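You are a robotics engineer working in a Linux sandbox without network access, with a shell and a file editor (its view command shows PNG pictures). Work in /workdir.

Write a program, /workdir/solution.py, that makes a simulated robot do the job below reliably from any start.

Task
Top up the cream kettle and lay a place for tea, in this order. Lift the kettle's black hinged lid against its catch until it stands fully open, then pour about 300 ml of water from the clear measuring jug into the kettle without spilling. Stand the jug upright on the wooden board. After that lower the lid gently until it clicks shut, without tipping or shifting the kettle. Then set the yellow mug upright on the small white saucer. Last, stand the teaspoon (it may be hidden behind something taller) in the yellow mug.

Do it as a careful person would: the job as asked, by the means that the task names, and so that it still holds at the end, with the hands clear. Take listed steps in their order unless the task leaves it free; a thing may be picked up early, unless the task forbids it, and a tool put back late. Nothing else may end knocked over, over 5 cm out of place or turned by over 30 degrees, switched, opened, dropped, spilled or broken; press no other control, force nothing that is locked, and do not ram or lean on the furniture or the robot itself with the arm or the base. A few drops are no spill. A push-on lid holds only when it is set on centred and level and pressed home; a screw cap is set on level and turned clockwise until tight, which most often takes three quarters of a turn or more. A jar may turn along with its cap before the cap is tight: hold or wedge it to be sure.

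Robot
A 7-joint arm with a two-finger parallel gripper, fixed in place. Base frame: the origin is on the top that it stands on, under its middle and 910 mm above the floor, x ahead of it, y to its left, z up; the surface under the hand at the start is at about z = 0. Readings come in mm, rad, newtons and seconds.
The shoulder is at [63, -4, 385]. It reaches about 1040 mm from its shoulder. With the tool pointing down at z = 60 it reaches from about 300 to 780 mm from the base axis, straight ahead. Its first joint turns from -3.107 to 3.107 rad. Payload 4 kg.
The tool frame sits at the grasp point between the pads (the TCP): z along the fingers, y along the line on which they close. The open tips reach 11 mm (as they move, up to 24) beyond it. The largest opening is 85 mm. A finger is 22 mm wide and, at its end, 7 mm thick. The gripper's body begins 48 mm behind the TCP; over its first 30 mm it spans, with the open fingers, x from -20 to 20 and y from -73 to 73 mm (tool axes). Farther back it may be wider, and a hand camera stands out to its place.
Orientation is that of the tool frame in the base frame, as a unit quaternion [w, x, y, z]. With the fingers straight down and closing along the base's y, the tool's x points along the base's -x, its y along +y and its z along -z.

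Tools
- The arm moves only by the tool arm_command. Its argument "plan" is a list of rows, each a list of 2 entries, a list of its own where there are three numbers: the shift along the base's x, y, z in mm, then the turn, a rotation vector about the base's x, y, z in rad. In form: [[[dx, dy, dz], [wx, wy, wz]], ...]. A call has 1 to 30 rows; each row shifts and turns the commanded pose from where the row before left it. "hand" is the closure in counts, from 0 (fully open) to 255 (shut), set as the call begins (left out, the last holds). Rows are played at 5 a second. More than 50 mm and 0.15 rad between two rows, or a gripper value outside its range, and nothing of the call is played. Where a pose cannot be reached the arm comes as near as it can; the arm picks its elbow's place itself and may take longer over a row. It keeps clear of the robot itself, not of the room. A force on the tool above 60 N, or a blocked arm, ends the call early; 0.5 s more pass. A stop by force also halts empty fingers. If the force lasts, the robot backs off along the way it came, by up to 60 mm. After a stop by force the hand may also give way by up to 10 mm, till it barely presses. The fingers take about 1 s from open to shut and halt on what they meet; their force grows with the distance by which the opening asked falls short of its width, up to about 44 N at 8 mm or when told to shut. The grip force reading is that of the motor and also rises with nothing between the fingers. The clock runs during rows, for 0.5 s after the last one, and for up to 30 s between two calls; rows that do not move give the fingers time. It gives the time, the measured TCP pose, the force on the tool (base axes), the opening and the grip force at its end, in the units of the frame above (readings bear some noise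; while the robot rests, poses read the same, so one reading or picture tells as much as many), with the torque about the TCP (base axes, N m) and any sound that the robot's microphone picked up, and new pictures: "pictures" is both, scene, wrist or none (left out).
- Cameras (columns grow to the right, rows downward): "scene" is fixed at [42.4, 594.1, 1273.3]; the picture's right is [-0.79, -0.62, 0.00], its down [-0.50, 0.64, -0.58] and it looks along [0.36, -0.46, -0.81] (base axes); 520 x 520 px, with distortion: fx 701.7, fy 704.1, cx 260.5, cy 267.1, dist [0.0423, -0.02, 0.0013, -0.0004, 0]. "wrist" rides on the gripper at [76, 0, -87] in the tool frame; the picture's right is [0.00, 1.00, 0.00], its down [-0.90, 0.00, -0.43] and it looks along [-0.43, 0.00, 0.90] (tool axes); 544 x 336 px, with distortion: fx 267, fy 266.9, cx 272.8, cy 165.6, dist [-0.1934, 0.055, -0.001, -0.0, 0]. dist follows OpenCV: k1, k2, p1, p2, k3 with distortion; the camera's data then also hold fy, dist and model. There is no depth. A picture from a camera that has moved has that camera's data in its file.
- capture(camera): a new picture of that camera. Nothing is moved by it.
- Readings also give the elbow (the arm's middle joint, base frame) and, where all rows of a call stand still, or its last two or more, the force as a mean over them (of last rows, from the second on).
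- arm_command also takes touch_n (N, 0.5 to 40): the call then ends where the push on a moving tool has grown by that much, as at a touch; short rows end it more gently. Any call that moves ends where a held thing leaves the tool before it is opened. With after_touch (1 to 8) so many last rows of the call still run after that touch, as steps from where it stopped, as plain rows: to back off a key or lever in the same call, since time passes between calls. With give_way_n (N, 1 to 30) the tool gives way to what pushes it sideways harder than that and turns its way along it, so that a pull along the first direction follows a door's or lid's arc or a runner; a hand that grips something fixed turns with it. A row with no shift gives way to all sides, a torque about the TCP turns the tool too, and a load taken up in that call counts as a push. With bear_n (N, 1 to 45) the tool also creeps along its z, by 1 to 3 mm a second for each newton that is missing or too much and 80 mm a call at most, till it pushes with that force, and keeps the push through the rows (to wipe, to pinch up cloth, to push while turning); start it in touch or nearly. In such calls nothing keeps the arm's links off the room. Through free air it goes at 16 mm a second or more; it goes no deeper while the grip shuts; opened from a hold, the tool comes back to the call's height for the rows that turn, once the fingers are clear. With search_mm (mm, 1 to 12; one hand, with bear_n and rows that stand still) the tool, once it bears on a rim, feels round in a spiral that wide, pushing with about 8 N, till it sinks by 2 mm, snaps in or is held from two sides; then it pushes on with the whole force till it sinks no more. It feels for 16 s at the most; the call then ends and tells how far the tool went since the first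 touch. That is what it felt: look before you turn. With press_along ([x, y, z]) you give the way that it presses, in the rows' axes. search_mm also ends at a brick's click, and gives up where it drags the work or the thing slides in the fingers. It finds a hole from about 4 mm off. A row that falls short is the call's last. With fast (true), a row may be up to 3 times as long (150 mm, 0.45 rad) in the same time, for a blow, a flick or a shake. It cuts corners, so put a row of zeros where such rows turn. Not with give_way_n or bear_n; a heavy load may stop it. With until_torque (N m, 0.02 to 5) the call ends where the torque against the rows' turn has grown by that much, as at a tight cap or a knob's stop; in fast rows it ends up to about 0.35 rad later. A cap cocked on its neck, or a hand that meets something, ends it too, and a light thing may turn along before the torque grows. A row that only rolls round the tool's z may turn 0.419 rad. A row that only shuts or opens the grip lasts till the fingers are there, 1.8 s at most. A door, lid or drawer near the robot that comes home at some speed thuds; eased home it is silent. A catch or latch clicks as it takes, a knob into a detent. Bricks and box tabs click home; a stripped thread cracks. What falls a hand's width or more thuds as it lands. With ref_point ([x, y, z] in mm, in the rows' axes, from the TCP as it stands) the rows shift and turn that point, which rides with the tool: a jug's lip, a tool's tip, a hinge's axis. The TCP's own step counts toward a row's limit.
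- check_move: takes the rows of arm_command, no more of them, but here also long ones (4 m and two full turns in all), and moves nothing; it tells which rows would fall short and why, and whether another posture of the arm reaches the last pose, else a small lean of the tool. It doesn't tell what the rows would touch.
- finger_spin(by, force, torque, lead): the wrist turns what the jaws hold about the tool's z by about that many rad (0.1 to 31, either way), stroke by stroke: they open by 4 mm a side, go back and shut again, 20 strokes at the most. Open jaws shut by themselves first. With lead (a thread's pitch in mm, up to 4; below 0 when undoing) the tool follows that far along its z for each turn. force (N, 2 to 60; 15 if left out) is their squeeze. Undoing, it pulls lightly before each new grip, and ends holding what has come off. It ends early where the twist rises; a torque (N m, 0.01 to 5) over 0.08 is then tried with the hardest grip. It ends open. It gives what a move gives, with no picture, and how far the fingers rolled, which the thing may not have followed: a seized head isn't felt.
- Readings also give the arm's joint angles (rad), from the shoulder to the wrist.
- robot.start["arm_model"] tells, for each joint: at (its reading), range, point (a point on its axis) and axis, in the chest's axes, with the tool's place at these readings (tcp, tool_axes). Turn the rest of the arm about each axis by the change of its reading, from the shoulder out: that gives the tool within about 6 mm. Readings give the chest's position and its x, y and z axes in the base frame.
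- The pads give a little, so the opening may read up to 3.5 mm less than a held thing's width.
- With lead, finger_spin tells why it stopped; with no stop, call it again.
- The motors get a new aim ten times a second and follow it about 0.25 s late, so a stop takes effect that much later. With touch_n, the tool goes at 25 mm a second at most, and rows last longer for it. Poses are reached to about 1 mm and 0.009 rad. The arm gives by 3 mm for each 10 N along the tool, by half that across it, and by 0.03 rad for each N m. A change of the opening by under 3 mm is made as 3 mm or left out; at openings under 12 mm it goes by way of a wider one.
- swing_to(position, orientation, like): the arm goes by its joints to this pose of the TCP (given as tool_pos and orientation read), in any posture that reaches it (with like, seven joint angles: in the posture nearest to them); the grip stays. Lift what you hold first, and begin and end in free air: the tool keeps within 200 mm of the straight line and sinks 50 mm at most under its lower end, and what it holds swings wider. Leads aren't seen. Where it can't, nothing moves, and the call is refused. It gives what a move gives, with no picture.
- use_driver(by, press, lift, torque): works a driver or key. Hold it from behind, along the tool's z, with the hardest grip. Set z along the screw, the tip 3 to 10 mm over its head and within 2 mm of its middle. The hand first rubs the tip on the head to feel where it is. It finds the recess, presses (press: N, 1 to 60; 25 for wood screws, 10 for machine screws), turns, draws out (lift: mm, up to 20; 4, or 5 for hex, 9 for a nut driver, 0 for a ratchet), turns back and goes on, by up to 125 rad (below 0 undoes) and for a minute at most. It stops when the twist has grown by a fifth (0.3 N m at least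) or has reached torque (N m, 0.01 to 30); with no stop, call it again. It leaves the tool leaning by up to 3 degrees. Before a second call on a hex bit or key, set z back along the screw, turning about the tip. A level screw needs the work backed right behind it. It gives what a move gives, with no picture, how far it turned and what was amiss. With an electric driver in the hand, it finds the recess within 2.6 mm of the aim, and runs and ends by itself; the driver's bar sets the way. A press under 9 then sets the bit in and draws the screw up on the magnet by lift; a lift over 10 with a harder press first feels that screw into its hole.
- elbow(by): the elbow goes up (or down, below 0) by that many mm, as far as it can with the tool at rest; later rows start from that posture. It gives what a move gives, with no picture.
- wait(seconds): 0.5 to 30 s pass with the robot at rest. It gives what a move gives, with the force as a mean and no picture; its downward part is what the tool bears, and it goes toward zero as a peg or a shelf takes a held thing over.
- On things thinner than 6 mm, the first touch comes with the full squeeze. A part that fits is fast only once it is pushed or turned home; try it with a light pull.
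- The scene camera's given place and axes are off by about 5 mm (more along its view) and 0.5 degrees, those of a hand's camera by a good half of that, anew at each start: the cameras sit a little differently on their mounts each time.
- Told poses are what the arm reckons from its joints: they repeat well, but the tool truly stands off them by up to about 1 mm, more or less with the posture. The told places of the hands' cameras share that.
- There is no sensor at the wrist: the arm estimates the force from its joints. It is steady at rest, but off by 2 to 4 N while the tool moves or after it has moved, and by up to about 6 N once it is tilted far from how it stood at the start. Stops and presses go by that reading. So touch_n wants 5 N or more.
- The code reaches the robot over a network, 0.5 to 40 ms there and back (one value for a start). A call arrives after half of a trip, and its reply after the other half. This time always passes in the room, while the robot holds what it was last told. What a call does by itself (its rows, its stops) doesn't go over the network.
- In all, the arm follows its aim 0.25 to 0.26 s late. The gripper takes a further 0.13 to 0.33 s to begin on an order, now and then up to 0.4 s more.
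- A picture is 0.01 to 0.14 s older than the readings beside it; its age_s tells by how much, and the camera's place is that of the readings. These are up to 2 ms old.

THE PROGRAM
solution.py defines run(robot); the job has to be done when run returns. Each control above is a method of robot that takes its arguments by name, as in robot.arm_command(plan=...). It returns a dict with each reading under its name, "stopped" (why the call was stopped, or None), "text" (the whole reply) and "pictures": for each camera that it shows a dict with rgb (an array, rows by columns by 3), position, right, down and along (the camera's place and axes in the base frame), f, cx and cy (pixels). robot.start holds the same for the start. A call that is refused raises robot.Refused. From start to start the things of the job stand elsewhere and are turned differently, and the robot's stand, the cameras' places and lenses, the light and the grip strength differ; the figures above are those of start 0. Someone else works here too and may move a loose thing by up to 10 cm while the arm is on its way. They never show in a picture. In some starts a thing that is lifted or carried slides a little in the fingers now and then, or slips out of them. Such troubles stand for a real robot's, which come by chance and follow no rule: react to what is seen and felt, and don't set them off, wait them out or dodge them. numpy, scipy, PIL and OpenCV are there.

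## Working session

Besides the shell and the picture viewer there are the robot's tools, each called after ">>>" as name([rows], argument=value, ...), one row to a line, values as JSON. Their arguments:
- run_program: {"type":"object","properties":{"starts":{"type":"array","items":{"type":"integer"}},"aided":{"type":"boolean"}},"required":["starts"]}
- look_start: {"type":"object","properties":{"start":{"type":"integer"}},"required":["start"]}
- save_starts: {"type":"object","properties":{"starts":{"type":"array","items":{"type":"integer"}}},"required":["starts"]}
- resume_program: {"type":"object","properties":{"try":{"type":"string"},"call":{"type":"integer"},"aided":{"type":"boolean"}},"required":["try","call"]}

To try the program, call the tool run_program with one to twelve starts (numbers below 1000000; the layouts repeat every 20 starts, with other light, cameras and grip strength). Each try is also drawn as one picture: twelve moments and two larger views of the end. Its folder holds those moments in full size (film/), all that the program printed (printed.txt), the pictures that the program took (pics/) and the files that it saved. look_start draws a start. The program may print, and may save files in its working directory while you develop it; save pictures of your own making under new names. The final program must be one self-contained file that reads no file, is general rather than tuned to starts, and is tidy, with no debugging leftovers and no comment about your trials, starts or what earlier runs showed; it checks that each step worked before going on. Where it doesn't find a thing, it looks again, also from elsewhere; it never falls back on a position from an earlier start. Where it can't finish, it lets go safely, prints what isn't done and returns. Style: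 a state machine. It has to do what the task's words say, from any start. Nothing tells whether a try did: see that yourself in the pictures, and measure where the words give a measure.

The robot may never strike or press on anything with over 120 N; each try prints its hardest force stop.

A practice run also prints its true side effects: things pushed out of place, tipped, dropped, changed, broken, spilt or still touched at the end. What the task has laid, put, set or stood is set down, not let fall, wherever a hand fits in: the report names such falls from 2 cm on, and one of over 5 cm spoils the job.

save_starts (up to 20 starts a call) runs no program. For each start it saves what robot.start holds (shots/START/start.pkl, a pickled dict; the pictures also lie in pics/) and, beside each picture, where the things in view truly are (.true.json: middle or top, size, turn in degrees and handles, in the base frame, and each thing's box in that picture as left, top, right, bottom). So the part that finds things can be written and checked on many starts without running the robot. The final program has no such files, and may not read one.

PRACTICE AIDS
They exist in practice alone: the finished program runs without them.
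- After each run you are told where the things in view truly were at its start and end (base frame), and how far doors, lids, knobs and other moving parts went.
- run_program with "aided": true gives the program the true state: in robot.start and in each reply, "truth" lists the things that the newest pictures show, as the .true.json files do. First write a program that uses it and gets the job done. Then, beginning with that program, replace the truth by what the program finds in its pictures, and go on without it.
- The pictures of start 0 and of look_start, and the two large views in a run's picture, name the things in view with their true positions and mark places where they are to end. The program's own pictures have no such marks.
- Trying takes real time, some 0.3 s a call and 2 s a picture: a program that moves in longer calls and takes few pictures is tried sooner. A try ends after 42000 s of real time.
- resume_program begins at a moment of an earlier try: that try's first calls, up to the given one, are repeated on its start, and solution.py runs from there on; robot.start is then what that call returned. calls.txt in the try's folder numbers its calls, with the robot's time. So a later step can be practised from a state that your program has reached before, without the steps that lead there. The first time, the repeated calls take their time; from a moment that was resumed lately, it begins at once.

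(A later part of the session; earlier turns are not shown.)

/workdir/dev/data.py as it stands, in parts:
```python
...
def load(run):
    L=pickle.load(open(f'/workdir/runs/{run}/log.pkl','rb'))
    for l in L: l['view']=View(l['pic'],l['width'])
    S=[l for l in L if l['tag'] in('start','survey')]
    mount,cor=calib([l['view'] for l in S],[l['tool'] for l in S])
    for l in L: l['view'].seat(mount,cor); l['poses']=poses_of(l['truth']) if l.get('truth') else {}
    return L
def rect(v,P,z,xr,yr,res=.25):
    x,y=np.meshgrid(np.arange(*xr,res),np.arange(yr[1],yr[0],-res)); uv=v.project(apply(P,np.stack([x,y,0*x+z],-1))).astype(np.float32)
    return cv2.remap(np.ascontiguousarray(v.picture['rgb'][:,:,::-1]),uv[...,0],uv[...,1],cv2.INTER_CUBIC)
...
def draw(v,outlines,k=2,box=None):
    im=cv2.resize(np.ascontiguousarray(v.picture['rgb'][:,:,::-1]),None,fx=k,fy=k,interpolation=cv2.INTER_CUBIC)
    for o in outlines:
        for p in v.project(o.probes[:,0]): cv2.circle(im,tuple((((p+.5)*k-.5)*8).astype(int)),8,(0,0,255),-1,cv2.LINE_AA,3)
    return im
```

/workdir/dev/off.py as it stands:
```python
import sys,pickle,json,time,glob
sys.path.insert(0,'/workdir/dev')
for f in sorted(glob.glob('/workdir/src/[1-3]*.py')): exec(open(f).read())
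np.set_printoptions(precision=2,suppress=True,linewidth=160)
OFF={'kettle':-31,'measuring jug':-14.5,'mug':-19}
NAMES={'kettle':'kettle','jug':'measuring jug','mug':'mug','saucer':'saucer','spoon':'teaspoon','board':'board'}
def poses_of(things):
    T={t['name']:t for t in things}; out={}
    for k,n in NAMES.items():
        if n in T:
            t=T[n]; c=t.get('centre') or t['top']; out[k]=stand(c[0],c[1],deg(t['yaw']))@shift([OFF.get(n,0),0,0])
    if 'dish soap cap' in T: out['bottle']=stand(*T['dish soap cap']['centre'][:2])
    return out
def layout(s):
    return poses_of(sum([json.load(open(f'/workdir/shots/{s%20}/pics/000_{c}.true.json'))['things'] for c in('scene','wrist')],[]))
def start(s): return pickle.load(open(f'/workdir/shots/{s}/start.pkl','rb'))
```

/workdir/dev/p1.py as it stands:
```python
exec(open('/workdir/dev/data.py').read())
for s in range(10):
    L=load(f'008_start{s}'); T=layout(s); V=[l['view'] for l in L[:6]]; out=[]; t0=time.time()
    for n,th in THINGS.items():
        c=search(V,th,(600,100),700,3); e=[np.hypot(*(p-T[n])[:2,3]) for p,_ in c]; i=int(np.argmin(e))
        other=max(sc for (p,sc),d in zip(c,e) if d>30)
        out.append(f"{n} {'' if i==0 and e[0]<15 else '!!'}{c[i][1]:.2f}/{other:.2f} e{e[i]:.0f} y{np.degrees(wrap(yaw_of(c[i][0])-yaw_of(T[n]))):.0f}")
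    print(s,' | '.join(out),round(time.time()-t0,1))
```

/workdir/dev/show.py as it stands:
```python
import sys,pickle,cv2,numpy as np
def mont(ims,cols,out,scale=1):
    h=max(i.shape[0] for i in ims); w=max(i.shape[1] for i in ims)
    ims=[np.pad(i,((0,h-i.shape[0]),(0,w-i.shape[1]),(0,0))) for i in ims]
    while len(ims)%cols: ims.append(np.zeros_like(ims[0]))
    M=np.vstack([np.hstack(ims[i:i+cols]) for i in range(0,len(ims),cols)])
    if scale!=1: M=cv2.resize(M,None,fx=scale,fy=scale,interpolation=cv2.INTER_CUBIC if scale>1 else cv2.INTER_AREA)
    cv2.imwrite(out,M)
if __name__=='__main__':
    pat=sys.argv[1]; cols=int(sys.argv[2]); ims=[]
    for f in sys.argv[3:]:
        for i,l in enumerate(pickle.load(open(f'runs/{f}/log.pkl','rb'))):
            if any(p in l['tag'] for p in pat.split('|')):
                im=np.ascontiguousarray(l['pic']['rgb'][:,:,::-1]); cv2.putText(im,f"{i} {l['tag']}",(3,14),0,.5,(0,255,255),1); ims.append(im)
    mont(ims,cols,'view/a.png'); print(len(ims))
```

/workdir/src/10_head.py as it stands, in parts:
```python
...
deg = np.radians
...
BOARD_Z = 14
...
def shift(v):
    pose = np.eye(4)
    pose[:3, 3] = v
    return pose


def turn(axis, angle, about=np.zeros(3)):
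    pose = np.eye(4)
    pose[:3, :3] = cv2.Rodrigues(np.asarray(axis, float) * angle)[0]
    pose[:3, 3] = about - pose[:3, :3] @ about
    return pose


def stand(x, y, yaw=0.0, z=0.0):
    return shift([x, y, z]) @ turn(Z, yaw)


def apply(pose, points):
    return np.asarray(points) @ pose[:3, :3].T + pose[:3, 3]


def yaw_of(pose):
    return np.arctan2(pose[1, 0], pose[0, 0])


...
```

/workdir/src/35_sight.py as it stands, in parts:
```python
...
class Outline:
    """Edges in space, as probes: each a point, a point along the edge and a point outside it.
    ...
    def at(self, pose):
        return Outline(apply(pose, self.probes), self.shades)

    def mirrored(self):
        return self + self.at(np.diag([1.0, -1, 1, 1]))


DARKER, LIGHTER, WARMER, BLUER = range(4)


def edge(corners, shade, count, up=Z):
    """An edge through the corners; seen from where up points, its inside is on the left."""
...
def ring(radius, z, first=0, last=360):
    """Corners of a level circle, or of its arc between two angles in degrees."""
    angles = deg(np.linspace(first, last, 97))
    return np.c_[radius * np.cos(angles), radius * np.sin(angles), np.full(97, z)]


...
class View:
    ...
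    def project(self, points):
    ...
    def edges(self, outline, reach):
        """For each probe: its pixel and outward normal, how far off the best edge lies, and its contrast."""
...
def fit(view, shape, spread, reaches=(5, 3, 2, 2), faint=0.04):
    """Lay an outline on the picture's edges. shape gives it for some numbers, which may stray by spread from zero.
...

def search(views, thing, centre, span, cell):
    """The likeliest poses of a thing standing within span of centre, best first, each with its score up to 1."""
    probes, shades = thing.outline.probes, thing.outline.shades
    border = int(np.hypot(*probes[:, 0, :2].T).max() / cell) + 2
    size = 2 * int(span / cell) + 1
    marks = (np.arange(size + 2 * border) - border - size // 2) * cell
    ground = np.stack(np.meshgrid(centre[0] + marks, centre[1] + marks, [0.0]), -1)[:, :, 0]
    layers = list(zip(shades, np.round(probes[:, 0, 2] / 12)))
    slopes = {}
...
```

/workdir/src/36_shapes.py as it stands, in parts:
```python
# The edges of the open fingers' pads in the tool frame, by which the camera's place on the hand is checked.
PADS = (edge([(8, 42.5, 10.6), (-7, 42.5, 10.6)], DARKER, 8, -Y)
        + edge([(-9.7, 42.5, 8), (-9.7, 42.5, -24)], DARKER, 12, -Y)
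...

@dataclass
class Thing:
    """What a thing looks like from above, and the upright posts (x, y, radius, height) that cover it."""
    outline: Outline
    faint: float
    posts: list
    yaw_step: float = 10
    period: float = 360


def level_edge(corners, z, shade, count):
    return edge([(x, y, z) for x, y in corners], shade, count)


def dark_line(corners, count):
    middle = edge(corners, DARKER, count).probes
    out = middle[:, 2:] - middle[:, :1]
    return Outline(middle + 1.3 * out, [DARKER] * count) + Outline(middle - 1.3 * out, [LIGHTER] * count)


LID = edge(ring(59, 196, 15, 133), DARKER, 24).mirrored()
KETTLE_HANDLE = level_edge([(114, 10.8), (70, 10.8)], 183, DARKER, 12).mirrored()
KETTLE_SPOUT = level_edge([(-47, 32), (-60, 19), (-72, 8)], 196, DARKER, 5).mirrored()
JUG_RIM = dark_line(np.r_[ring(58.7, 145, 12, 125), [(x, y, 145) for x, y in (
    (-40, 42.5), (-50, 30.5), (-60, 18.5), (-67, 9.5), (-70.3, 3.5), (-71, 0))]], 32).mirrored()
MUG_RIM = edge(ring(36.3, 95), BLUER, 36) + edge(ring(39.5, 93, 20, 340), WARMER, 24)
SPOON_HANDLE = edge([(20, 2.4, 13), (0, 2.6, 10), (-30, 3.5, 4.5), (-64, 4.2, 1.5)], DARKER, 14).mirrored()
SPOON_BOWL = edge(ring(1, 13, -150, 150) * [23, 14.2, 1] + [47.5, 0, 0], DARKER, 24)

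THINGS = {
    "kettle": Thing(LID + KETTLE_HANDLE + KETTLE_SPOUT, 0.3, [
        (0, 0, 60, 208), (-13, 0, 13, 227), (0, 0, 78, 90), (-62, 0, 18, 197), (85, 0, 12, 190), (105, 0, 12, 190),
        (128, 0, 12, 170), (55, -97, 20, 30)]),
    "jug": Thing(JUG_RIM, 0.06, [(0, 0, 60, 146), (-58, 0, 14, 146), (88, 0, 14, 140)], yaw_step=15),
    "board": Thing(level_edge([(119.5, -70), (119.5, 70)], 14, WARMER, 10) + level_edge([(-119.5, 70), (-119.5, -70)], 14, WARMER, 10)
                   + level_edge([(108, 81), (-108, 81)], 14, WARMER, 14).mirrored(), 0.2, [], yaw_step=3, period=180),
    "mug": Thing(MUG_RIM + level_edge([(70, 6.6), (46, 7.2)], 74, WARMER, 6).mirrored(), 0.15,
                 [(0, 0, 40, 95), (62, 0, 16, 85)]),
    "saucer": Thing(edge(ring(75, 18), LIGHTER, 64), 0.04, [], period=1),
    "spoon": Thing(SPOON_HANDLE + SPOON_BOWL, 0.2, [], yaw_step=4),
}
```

View /workdir/view/a.png

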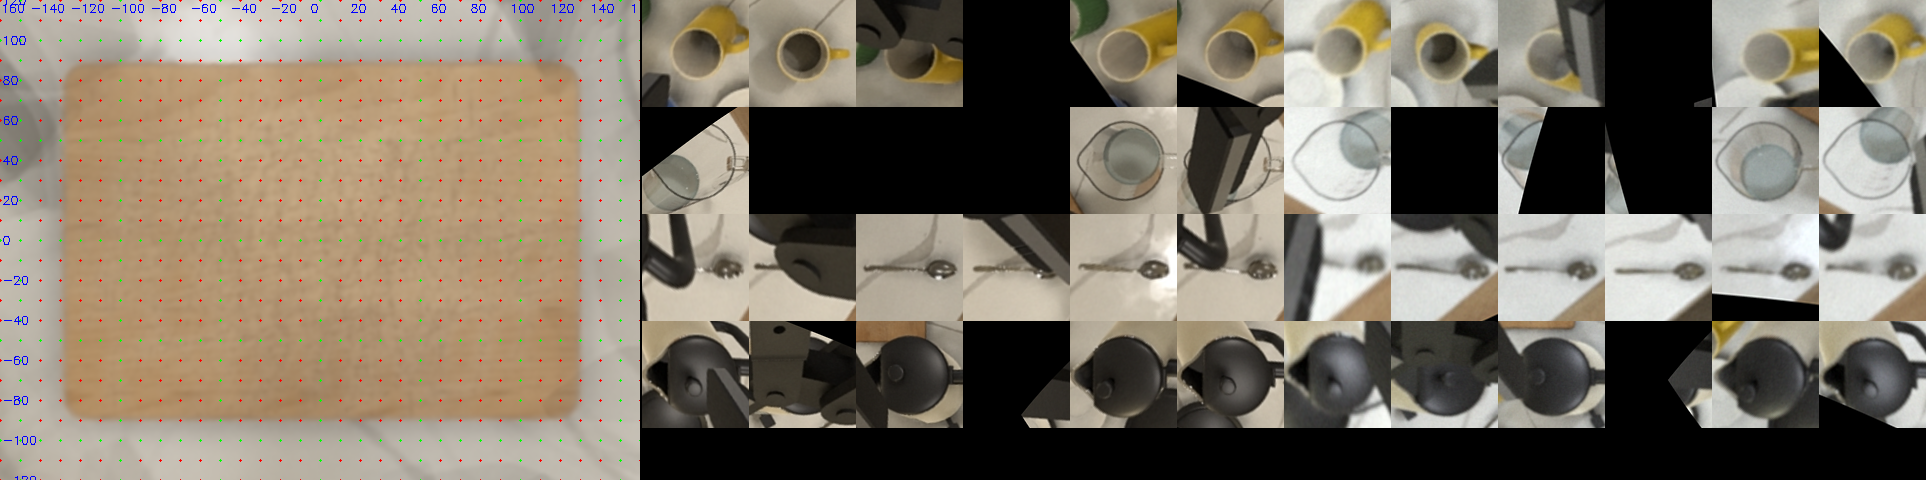

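```bash
cd /workdir && python3 - <<'E'
import re
p='src/36_shapes.py'; s=open(p).read()
a=s.index('    "board": Thing'); b=s.index('    "mug": Thing')
s=s[:a]+'    "board": Thing(BOARD_EDGE + BOARD_EDGE.at(turn(Z, np.pi)), 0.2, [], yaw_step=3, period=180),\n'+s[b:]
s=s.replace('SPOON_HANDLE =','BOARD_EDGE = level_edge([(130, -78), (130, 78)], 14, WARMER, 10) + level_edge([(118, 90), (-118, 90)], 14, WARMER, 14)\nSPOON_HANDLE =')
open(p,'w').write(s)
E
cat > dev/t.py <<'E'
exec(open('/workdir/dev/data.py').read())
ims=[]
for s in(0,6,7,9):
    L=load(f'008_start{s}'); V=[l['view'] for l in L[:6]]
    for p,sc in search(V,THINGS['spoon'],(600,100),700,3):
        im=np.hstack([rect(v,p,8,(-90,90),(-40,40),1) for v in V]); cv2.putText(im,f'{s} {sc:.2f} {p[:2,3]}',(3,14),0,.5,(0,255,255),1); ims.append(im)
mont(ims,1,'view/a.png')
E
python3 dev/t.py
```

```text
(no output)
```

View /workdir/view/a.png

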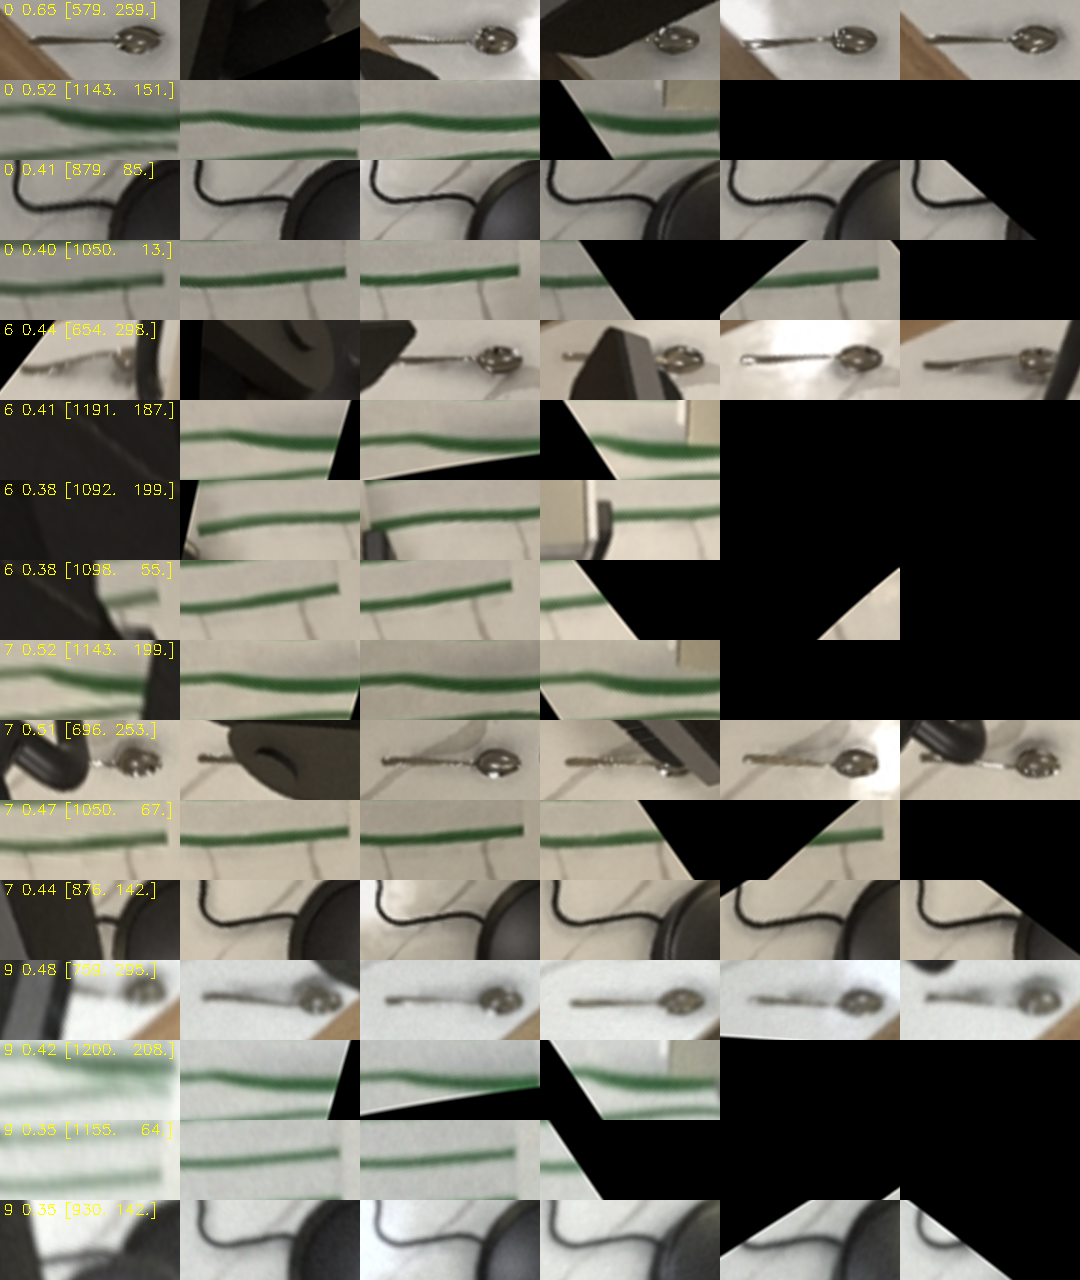

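```bash
cd /workdir && python3 - <<'E'
p='src/35_sight.py'; s=open(p).read()
a=s.index('def search(')
s=s[:a]+'''def slopes_over(views, ground, shade, faint):
    """How clearly, and which way, the shade falls off over a level grid of points, as the mean of the views."""
    total, seen = np.zeros((2, *ground.shape[:2]), np.float32), np.zeros(ground.shape[:2], np.float32)
    for view in views:
        pixels = view.project(ground).astype(np.float32)
        blur = 0.5 * CELL * view.picture["f"] / max(view.camera[2, 3] - ground[0, 0, 2], 100)
        field = cv2.remap(cv2.GaussianBlur(view.fields[shade], (0, 0), blur), pixels, None, cv2.INTER_LINEAR)
        clear = cv2.erode(cv2.remap(view.clear, pixels, None, cv2.INTER_NEAREST), np.ones((3, 3)))
        slope = 2 * np.array(np.gradient(field)[::-1])
        total -= clear * slope / np.sqrt(np.sum(slope ** 2, 0) + faint ** 2)
        seen += clear
    return total / (seen + 0.1 * len(views))


def search(views, thing, centre, span):
    """The likeliest poses of a thing within span of centre, best first, each with its score up to 1.

    A pose scores well only where each of the thing's parts has its edges in the pictures.
    """
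    border = int(max(np.abs(part.probes[..., :2]).max() for part in thing.parts) * 1.5 / CELL)
    size = 2 * int(span / CELL) + 1
    marks = (np.arange(size + 2 * border) - border - size // 2) * CELL
    ground = np.stack(np.meshgrid(centre[0] + marks, centre[1] + marks, centre[2:3]), -1)[:, :, 0]
    slopes = [{shade: slopes_over(views, ground + part.probes[:, 0, 2].mean() * Z, shade, thing.faint)
               for shade in set(part.shades)} for part in thing.parts]
    best, yaws = np.zeros((size, size), np.float32), np.zeros((size, size))
    for yaw in deg(np.arange(0, thing.period, thing.yaw_step)):
        score = 1
        for part, maps in zip(thing.parts, slopes):
            own = np.zeros((size, size), np.float32)
            for (point, _, outside), shade in zip(apply(turn(Z, yaw), part.probes), part.shades):
                i, j = np.round(point[1::-1] / CELL).astype(int) + border
                for slope, share in zip(maps[shade], outside - point):
                    own = cv2.scaleAdd(slope[i:i + size, j:j + size], share / len(part.shades), own)
            score = score * np.maximum(own, 0.02)
        yaws[score > best] = yaw
        best = np.maximum(best, score)
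    best = best ** (1 / len(thing.parts))
    peaks = np.argwhere((best == ndimage.maximum_filter(best, int(80 / CELL))) & (best > 0.08))
    peaks = sorted(peaks.tolist(), key=lambda peak: -best[tuple(peak)])[:3]
    return [(shift(ground[i + border, j + border]) @ turn(Z, yaws[i, j]), best[i, j]) for i, j in peaks]
'''
s=s.replace('DARKER, LIGHTER, WARMER, BLUER = range(4)\n','DARKER, LIGHTER, WARMER, BLUER = range(4)\nCELL = 3.0\n')
open(p,'w').write(s)
p='src/36_shapes.py'; s=open(p).read()
a=s.index('@dataclass')
s=s[:a]+'''@dataclass
class Thing:
    """A thing's exact outline, its parts as they look from afar, and upright posts that cover it."""
    outline: Outline
    parts: list
    faint: float
    posts: list
    yaw_step: float = 10
    period: float = 360


def level(corners, z):
    return [(x, y, z) for x, y in corners]


def dark_line(corners, count, half_width):
    middle = edge(corners, DARKER, count).probes
    out = half_width * (middle[:, 2:] - middle[:, :1])
    return (Outline(middle + out, [DARKER] * count) + Outline(middle - out, [LIGHTER] * count)).mirrored()


LID = edge(ring(59, 196, 15, 133), DARKER, 24).mirrored()
KETTLE_HANDLE = edge(level([(114, 10.8), (70, 10.8)], 183), DARKER, 12).mirrored()
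KETTLE_SPOUT = edge(level([(-47, 32), (-60, 19), (-72, 8)], 196), DARKER, 5).mirrored()
JUG_ROUND = ring(58.7, 145, 12, 125)
JUG_SPOUT = level([(-40, 42.5), (-50, 30.5), (-60, 18.5), (-67, 9.5), (-70.3, 3.5), (-71, 0)], 145)
BOARD_END = edge(level([(130, -78), (130, 78)], BOARD_Z), WARMER, 10)
BOARD_SIDE = edge(level([(118, 90), (-118, 90)], BOARD_Z), WARMER, 14)
HALF_TURN = turn(Z, np.pi)
MUG_HANDLE = edge(level([(70, 6.6), (46, 7.2)], 74), WARMER, 6).mirrored()
SAUCER_RIM = edge(ring(75, 18), LIGHTER, 64)
SPOON_HANDLE = edge([(20, 2.4, 13), (0, 2.6, 10), (-30, 3.5, 4.5), (-64, 4.2, 1.5)], DARKER, 14).mirrored()
SPOON_BOWL = edge(ring(1, 13, -150, 150) * [23, 14.2, 1] + [47.5, 0, 0], DARKER, 24)

THINGS = {
    "kettle": Thing(LID + KETTLE_HANDLE + KETTLE_SPOUT, [LID + KETTLE_SPOUT, KETTLE_HANDLE], 0.3,
                    [(0, 0, 60, 208), (-13, 0, 13, 227), (0, 0, 78, 90), (-62, 0, 18, 197), (85, 0, 12, 190),
                     (105, 0, 12, 190), (128, 0, 12, 170), (85, -70, 22, 30)], yaw_step=5),
    "jug": Thing(dark_line(JUG_ROUND, 20, 1.3) + dark_line(JUG_SPOUT, 14, 1.3),
                 [dark_line(JUG_ROUND, 12, 3), dark_line(JUG_SPOUT[2:], 4, 3)], 0.06,
                 [(0, 0, 60, 146), (-58, 0, 14, 146), (88, 0, 14, 140)], yaw_step=5),
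    "board": Thing(BOARD_END + BOARD_SIDE + (BOARD_END + BOARD_SIDE).at(HALF_TURN),
                   [BOARD_END + BOARD_SIDE, (BOARD_END + BOARD_SIDE).at(HALF_TURN)], 0.2, [], yaw_step=3, period=180),
    "mug": Thing(edge(ring(36.3, 95), BLUER, 36) + edge(ring(39.5, 93, 20, 340), WARMER, 24) + MUG_HANDLE,
                 [edge(ring(34, 95), BLUER, 24), edge(ring(41, 93), WARMER, 16) + MUG_HANDLE], 0.1,
                 [(0, 0, 40, 95), (62, 0, 16, 85)]),
    "saucer": Thing(SAUCER_RIM, [SAUCER_RIM], 0.04, [], period=1),
    "spoon": Thing(SPOON_HANDLE + SPOON_BOWL, [SPOON_HANDLE, SPOON_BOWL], 0.2, [], yaw_step=4),
}
'''
open(p,'w').write(s)
E
cat > dev/p1.py <<'E'
exec(open('/workdir/dev/data.py').read())
E={n:[] for n in THINGS}
for s in range(10):
    L=load(f'008_start{s}'); T=layout(s); V=[l['view'] for l in L[:6]]; out=[]; out2=[]; t0=time.time()
    for n,th in THINGS.items():
        c=search(V,th,(600,100,0),700); e=[np.hypot(*(p-T[n])[:2,3]) for p,_ in c]; i=int(np.argmin(e))
        other=max([sc for (p,sc),d in zip(c,e) if d>30]+[0])
        dy=lambda p,P:(np.degrees(yaw_of(p)-yaw_of(P))+th.period/2)%th.period-th.period/2
        out.append(f"{n} {'' if i==0 and e[0]<15 else '!!'}{c[i][1]:.2f}/{other:.2f} e{e[i]:.0f} y{dy(c[i][0],T[n]):.0f}")
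        l=[l for l in L if l['tag']==n][0]; v=l['view']; P=l['poses'][n]
        c=search([v],th,(*(P[:2,3]+[20,-31]),0),140); p=c[0][0]
        x,q=fit(v,lambda k:th.outline.at(p@stand(k[0],k[1],deg(k[2]))),[5,5,8],faint=th.faint/2); p=p@stand(x[0],x[1],deg(x[2]))
        E[n].append([*(p-P)[:2,3],*(np.linalg.inv(P)@p)[:2,3],dy(p,P),q,c[0][1],c[1][1] if len(c)>1 else 0])
    print(s,' | '.join(out),round(time.time()-t0,1))
for n,e in E.items(): e=np.array(e); print(n,'mean',e.mean(0),'sd',e.std(0),'min',e.min(0)[5:],'max',abs(e).max(0))
E
python3 dev/p1.py
```

```text
0 kettle 0.63/0.23 e1 y0 | jug 0.67/0.28 e2 y-1 | board 0.64/0.19 e1 y0 | mug 0.34/0.19 e3 y-5 | saucer 0.74/0.40 e2 y0 | spoon 0.70/0.55 e2 y-1 3.4
1 kettle 0.50/0.23 e4 y-0 | jug 0.55/0.27 e2 y-1 | board 0.62/0.13 e3 y0 | mug 0.32/0.20 e1 y-3 | saucer 0.71/0.39 e2 y0 | spoon 0.60/0.51 e2 y-2 3.2
2 kettle 0.49/0.27 e4 y-3 | jug 0.66/0.30 e2 y1 | board 0.62/0.13 e2 y2 | mug 0.32/0.19 e4 y0 | saucer 0.74/0.39 e3 y0 | spoon 0.52/0.44 e2 y1 3.1
3 kettle 0.55/0.24 e1 y-1 | jug 0.61/0.29 e2 y2 | board 0.62/0.18 e2 y0 | mug 0.41/0.22 e1 y-1 | saucer 0.67/0.41 e1 y0 | spoon 0.62/0.48 e4 y0 3.2
4 kettle 0.60/0.27 e4 y0 | jug 0.62/0.31 e3 y-2 | board 0.64/0.18 e0 y-1 | mug 0.41/0.17 e2 y3 | saucer 0.60/0.44 e2 y0 | spoon 0.62/0.51 e6 y0 3.2
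5 kettle 0.49/0.31 e2 y0 | jug 0.64/0.33 e2 y-2 | board 0.62/0.13 e4 y0 | mug 0.36/0.20 e3 y-11 | saucer 0.62/0.40 e6 y0 | spoon 0.54/0.45 e1 y1 3.3
6 kettle 0.56/0.23 e3 y3 | jug 0.51/0.27 e2 y0 | board 0.59/0.11 e3 y-1 | mug 0.38/0.20 e3 y4 | saucer 0.72/0.40 e3 y0 | spoon !!0.44/0.48 e460 y117 3.2
7 kettle 0.59/0.27 e2 y0 | jug 0.56/0.27 e2 y2 | board 0.64/0.14 e1 y0 | mug 0.37/0.21 e1 y4 | saucer 0.74/0.51 e2 y0 | spoon !!0.51/0.55 e4 y0 3.1
8 kettle 0.53/0.28 e2 y-1 | jug 0.54/0.32 e2 y-1 | board 0.59/0.14 e2 y-1 | mug 0.26/0.20 e5 y4 | saucer 0.64/0.39 e4 y0 | spoon 0.60/0.47 e3 y-2 3.4
9 kettle 0.57/0.27 e2 y0 | jug 0.39/0.28 e1 y1 | board 0.55/0.12 e3 y1 | mug 0.27/0.16 e3 y7 | saucer 0.62/0.38 e4 y0 | spoon !!0.48/0.49 e6 y-1 3.4
kettle mean [ 1.03  0.26 -0.2  -0.34  0.02  0.94  0.83  0.39] sd [0.62 0.55 0.59 1.15 0.3  0.03 0.02 0.02] min [0.9  0.78 0.36] max [2.04 1.04 1.26 2.04 0.57 1.   0.85 0.41]
jug mean [ 0.54  0.2  -0.42 -0.23  0.04  1.    0.81  0.37] sd [0.65 0.68 0.83 0.55 0.43 0.01 0.04 0.05] min [0.98 0.72 0.31] max [1.74 1.43 1.72 1.08 0.76 1.   0.86 0.47]
board mean [-0.19  0.54  0.05  0.18  0.11  0.8   0.72  0.08] sd [1.11 0.95 1.4  0.69 0.27 0.11 0.03 0.06] min [0.58 0.65 0.  ] max [1.74 2.75 2.96 1.15 0.5  1.   0.76 0.15]
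mug mean [ 1.57 -0.02 -0.11 -0.38  0.23  0.61  0.54  0.25] sd [0.92 0.93 1.03 1.72 1.18 0.03 0.05 0.01] min [0.58 0.42 0.22] max [2.57 2.14 1.61 2.4  2.11 0.67 0.6  0.27]
saucer mean [ 1.12  0.08  0.44 -0.19 -0.1   0.98  0.88  0.34] sd [1.26 0.42 0.78 1.48 0.19 0.06 0.01 0.02] min [0.8  0.87 0.32] max [4.49 0.78 1.64 4.41 0.41 1.   0.89 0.37]
spoon mean [ 0.29  0.48 -1.62 -0.12 -0.25  0.88  0.69  0.4 ] sd [1.82 1.04 0.9  1.12 0.36 0.08 0.08 0.05] min [0.75 0.52 0.33] max [4.01 2.32 3.19 2.42 0.81 0.98 0.8  0.49]
```

```bash
cd /workdir && python3 - <<'E'
p='src/35_sight.py'; s=open(p).read()
s=s.replace("total -= clear * slope / np.sqrt(np.sum(slope ** 2, 0) + faint ** 2)","total -= clear * slope / np.sqrt(cv2.dilate(np.sum(slope ** 2, 0), np.ones((5, 5))) + faint ** 2)")
open(p,'w').write(s)
p='src/36_shapes.py'; s=open(p).read()
s=s.replace("(8, 42.5, 10.6), (-7, 42.5, 10.6)","(7, 42.5, 10.6), (-8, 42.5, 10.6)").replace("-9.7","-10.7").replace("11.8","10.8")
open(p,'w').write(s)
E
python3 dev/p1.py
cat > dev/t.py <<'E'
exec(open('/workdir/dev/data.py').read())
ims=[]
for n,ss in(('saucer',(5,)),('mug',(1,5,9)),('spoon',(4,9)),('board',(2,5))):
  for s in ss:
    l=[l for l in load(f'008_start{s}') if l['tag']==n][0]; v=l['view']; th=THINGS[n]; p=l['poses'][n]
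    x,q=fit(v,lambda k:th.outline.at(p@stand(k[0],k[1],deg(k[2]))),[5,5,8],faint=th.faint/2); p=p@stand(x[0],x[1],deg(x[2]))
    _,_,off,c=v.edges(th.outline.at(p),3); print(n,s,x,q,[(np.median(off[a:a+12]).round(1),np.nanmedian(c[a:a+12]).round(2)) for a in range(0,len(c),12)].__repr__().replace('np.float64','').replace('np.float32',''))
    k=2 if n=='board' else 3; im=draw(v,[th.outline.at(p)],k); ims.append(im[166*k-230:166*k+230,272*k-230:272*k+230])
mont(ims,4,'view/a.png')
E
python3 dev/t.py
```

```text
0 kettle 0.50/0.19 e1 y0 | jug 0.48/0.19 e2 y-1 | board 0.62/0.19 e1 y0 | mug 0.25/0.13 e3 y-5 | saucer 0.59/0.29 e2 y0 | spoon 0.52/0.40 e2 y-1 3.7
1 kettle 0.38/0.18 e4 y-0 | jug 0.46/0.20 e2 y-1 | board 0.60/0.12 e3 y0 | mug 0.25/0.15 e5 y-3 | saucer 0.59/0.26 e2 y0 | spoon 0.49/0.39 e2 y-2 3.7
2 kettle 0.37/0.21 e0 y-3 | jug 0.46/0.20 e2 y1 | board 0.56/0.11 e2 y2 | mug 0.25/0.13 e7 y0 | saucer 0.54/0.26 e1 y0 | spoon 0.42/0.33 e4 y1 3.7
3 kettle 0.47/0.20 e3 y-1 | jug 0.47/0.20 e2 y2 | board 0.59/0.18 e2 y0 | mug 0.32/0.16 e4 y-1 | saucer 0.57/0.27 e1 y0 | spoon 0.51/0.39 e4 y0 3.7
4 kettle 0.41/0.20 e4 y0 | jug 0.50/0.20 e3 y-2 | board 0.50/0.17 e0 y-1 | mug 0.31/0.13 e3 y3 | saucer 0.39/0.29 e1 y0 | spoon 0.46/0.38 e9 y0 3.7
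5 kettle 0.38/0.24 e2 y0 | jug 0.46/0.20 e2 y-2 | board 0.58/0.10 e3 y0 | mug 0.26/0.13 e2 y-1 | saucer 0.49/0.26 e4 y0 | spoon 0.41/0.35 e1 y1 3.9
6 kettle 0.40/0.18 e4 y3 | jug 0.40/0.19 e1 y0 | board 0.53/0.11 e3 y-1 | mug 0.26/0.14 e2 y4 | saucer 0.61/0.29 e3 y0 | spoon !!0.36/0.38 e469 y117 3.5
7 kettle 0.47/0.20 e2 y0 | jug 0.43/0.20 e1 y-3 | board 0.62/0.13 e1 y0 | mug 0.26/0.14 e4 y4 | saucer 0.62/0.35 e1 y0 | spoon 0.42/0.42 e3 y0 3.6
8 kettle 0.42/0.20 e2 y-1 | jug 0.41/0.21 e1 y-1 | board 0.57/0.11 e2 y-1 | mug 0.20/0.14 e5 y4 | saucer 0.51/0.29 e1 y0 | spoon 0.50/0.38 e3 y-2 3.7
9 kettle 0.46/0.20 e2 y0 | jug 0.42/0.20 e1 y1 | board 0.52/0.10 e3 y1 | mug 0.19/0.14 e3 y7 | saucer 0.53/0.28 e4 y0 | spoon 0.41/0.39 e3 y-1 4.1
kettle mean [-0.    0.19 -0.29 -0.12  0.02  0.94  0.67  0.28] sd [0.61 0.61 0.57 0.59 0.31 0.02 0.06 0.02] min [0.89 0.55 0.26] max [1.42 1.28 1.3  1.42 0.57 0.96 0.75 0.31]
jug mean [-0.1   0.33 -0.14 -0.05  0.05  1.    0.56  0.26] sd [0.59 0.96 0.86 0.8  0.44 0.01 0.05 0.03] min [0.98 0.47 0.21] max [1.14 1.7  1.46 1.71 0.75 1.   0.65 0.29]
board mean [-0.59  0.94 -0.78  0.45  0.02  0.68  0.65  0.07] sd [1.51 1.01 1.63 1.03 0.19 0.11 0.04 0.04] min [0.51 0.57 0.  ] max [2.82 2.67 2.79 1.93 0.35 0.93 0.72 0.11]
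mug mean [ 0.05 -0.19  0.35  0.23 -0.24  0.62  0.37  0.17] sd [0.9  1.03 0.9  0.95 1.06 0.03 0.04 0.01] min [0.58 0.3  0.15] max [1.44 1.87 2.1  1.7  1.71 0.69 0.41 0.19]
saucer mean [ 0.06  0.3  -0.32 -0.06 -0.09  1.    0.7   0.22] sd [1.12 0.48 0.58 1.06 0.13 0.   0.03 0.01] min [1.   0.65 0.2 ] max [2.95 0.95 1.69 2.86 0.4  1.   0.77 0.25]
spoon mean [-0.73  0.11 -1.97 -0.18 -0.26  0.88  0.53  0.32] sd [1.91 1.09 0.9  0.82 0.37 0.08 0.08 0.02] min [0.75 0.37 0.3 ] max [3.2  2.01 3.6  1.46 0.84 0.98 0.63 0.36]
saucer 5 [ 0.61  0.05 -0.05] 1.0 [((-0.0), (0.15)), ((0.3), (0.17)), ((0.2), (0.19)), ((0.0), (0.31)), ((0.4), (0.25)), ((0.6), (0.13))]
mug 1 [ 0.31  1.42 -1.53] 0.6527777777777778 [((0.3), (0.14)), ((0.0), (0.18)), ((-2.9), (0.0)), ((0.1), (0.22)), ((-1.4), (0.1)), ((-0.1), (0.48))]
mug 5 [-0.72  1.2  -1.01] 0.6666666666666666 [((0.4), (0.19)), ((0.0), (0.14)), ((-3.0), (0.0)), ((0.3), (0.22)), ((0.7), (0.21)), ((0.1), (0.46))]
mug 9 [-0.79 -0.73 -0.77] 0.6111111111111112 [((1.1), (0.11)), ((-0.4), (0.13)), ((0.8), (0.1)), ((1.1), (0.15)), ((0.8), (0.15)), ((-0.4), (0.44))]
spoon 4 [-3.41  0.4  -0.05] 0.9807692307692307 [((-0.4), (0.42)), ((-0.5), (0.38)), ((-0.1), (0.39)), ((-0.6), (0.63)), ((-0.2), (0.33))]
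spoon 9 [-2.64 -1.46  0.  ] 0.9615384615384616 [((0.1), (0.24)), ((-0.3), (0.26)), ((-0.5), (0.29)), ((-0.6), (0.38)), ((-1.0), (0.25))]
board 2 [ 2.68 -0.45 -0.04] 0.9130434782608695 [((-1.4), (0.26)), ((-0.8), (0.26)), ((-0.1), (0.28)), ((-0.6), (0.27))]
board 5 [ 0.21  0.62 -0.05] 0.7111111111111111 [((-0.0), (0.27)), ((-1.5), (0.26)), ((-1.7), (0.27)), ((-0.1), (0.28))]
```

View /workdir/view/a.png

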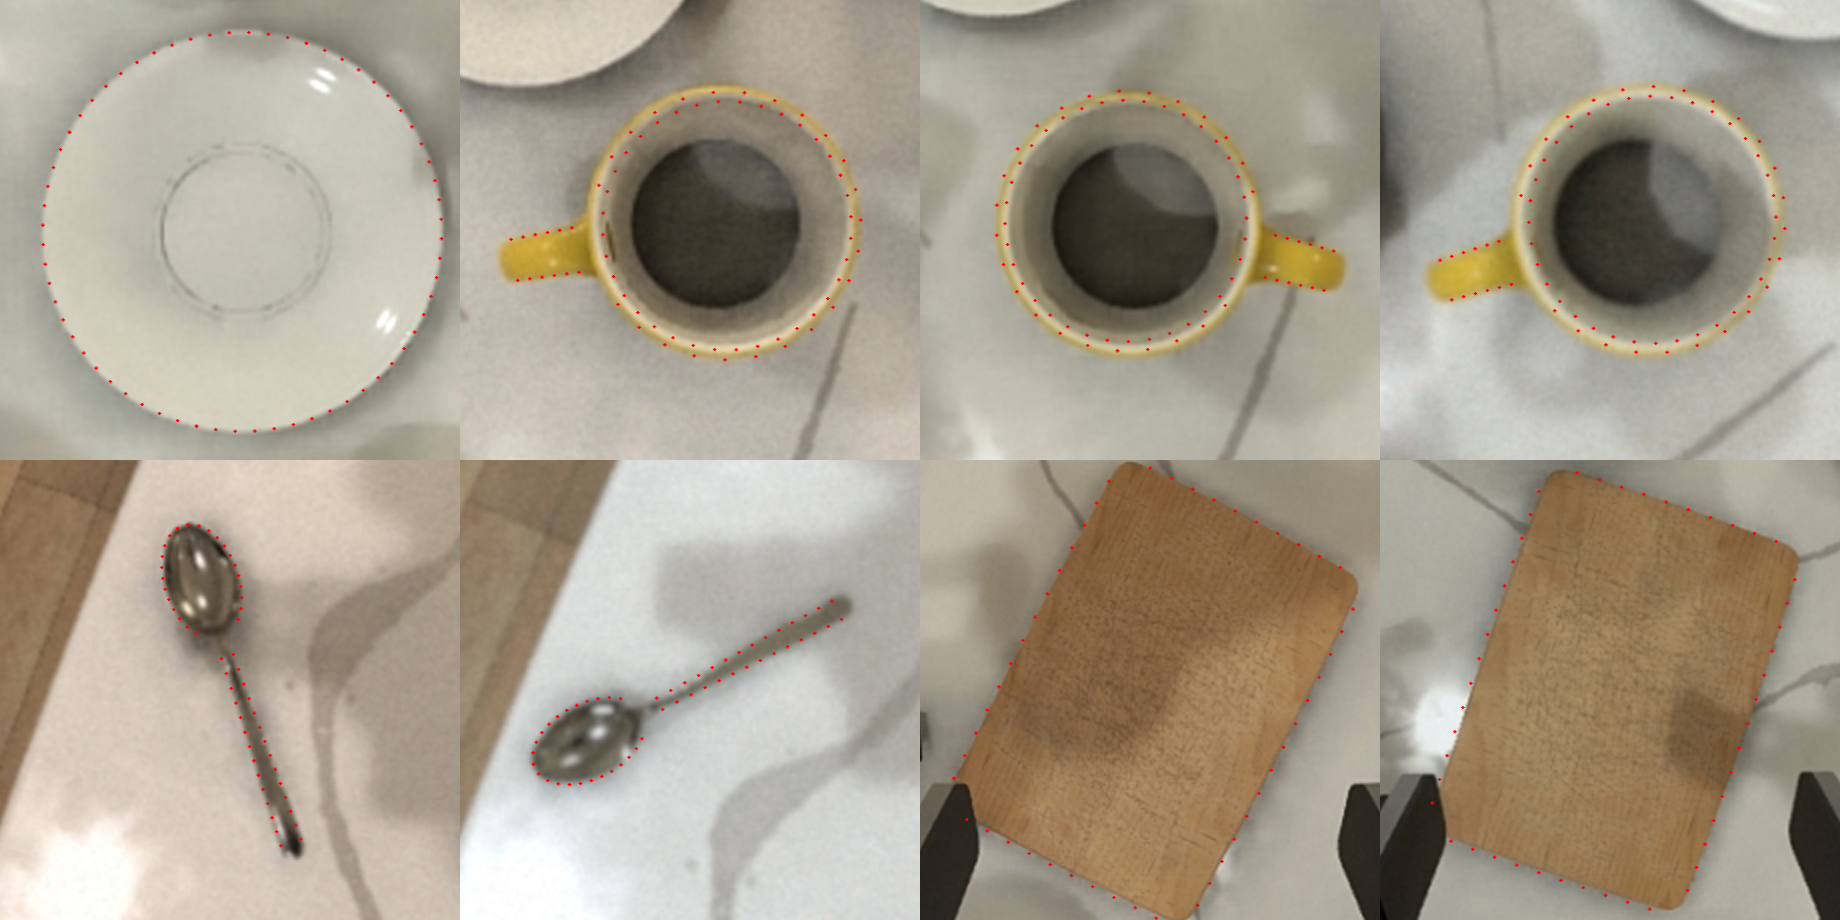

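```bash
cd /workdir && cat > dev/t.py <<'E'
exec(open('/workdir/dev/data.py').read())
D=[load(f'008_start{s}') for s in range(10)]
r=np.arange(28,46,.5); P=[]
for L in D:
    l=[l for l in L if l['tag']=='mug'][0]; v=l['view']; p=l['poses']['mug']; o=edge(ring(33.4,7),DARKER,48)
    x,q=fit(v,lambda k:o.at(p@stand(k[0],k[1])),[5,5]); p=p@stand(*x); print(x,q,np.median(v.edges(o.at(p),3)[2]))
    pts=np.array([ring(a,95,30,330) for a in r]); uv=v.project(apply(p,pts))
    P.append([ndimage.map_coordinates(v.fields[k],uv.T[::-1],order=1).mean(0) for k in(1,2)])
P=np.mean(P,0); G=np.gradient(P,axis=1)*4
for a,g in zip(r,G.T): print(a,g,end='; ')
E
python3 dev/t.py
```

```text
[ 0.89 -0.56] 1.0 0.24305958102922887
[ 1.12 -0.02] 1.0 0.32938217744231224
[ 0.23 -1.72] 1.0 0.39319933578372
[0.51 0.63] 1.0 0.2349752625450492
[2.39 1.64] 1.0 0.26614941051229835
[0.32 0.46] 1.0 0.34486494958400726
[ 0.94 -0.  ] 1.0 0.22346468176692724
[1.39 0.15] 1.0 0.32509077712893486
[1.18 0.02] 1.0 0.25224877905657195
[ 0.62 -1.42] 0.9166666666666666 0.1187538281083107
28.0 [0.07 0.01]; 28.5 [0.06 0.01]; 29.0 [0.06 0.01]; 29.5 [0.05 0.01]; 30.0 [0.05 0.01]; 30.5 [0.06 0.01]; 31.0 [0.06 0.01]; 31.5 [0.07 0.  ]; 32.0 [0.08 0.  ]; 32.5 [0.09 0.  ]; 33.0 [ 0.09 -0.  ]; 33.5 [ 0.08 -0.  ]; 34.0 [ 0.07 -0.  ]; 34.5 [0.09 0.  ]; 35.0 [0.13 0.01]; 35.5 [0.17 0.03]; 36.0 [0.18 0.07]; 36.5 [0.13 0.12]; 37.0 [0.05 0.17]; 37.5 [-0.05  0.2 ]; 38.0 [-0.11  0.17]; 38.5 [-0.12  0.08]; 39.0 [-0.08 -0.04]; 39.5 [-0.03 -0.16]; 40.0 [ 0.02 -0.24]; 40.5 [ 0.03 -0.25]; 41.0 [ 0.04 -0.22]; 41.5 [ 0.03 -0.16]; 42.0 [ 0.02 -0.1 ]; 42.5 [ 0.02 -0.05]; 43.0 [ 0.01 -0.03]; 43.5 [ 0.01 -0.01]; 44.0 [ 0.01 -0.  ]; 44.5 [ 0.01 -0.  ]; 45.0 [ 0.01 -0.  ]; 45.5 [ 0.01 -0.  ]; 
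```

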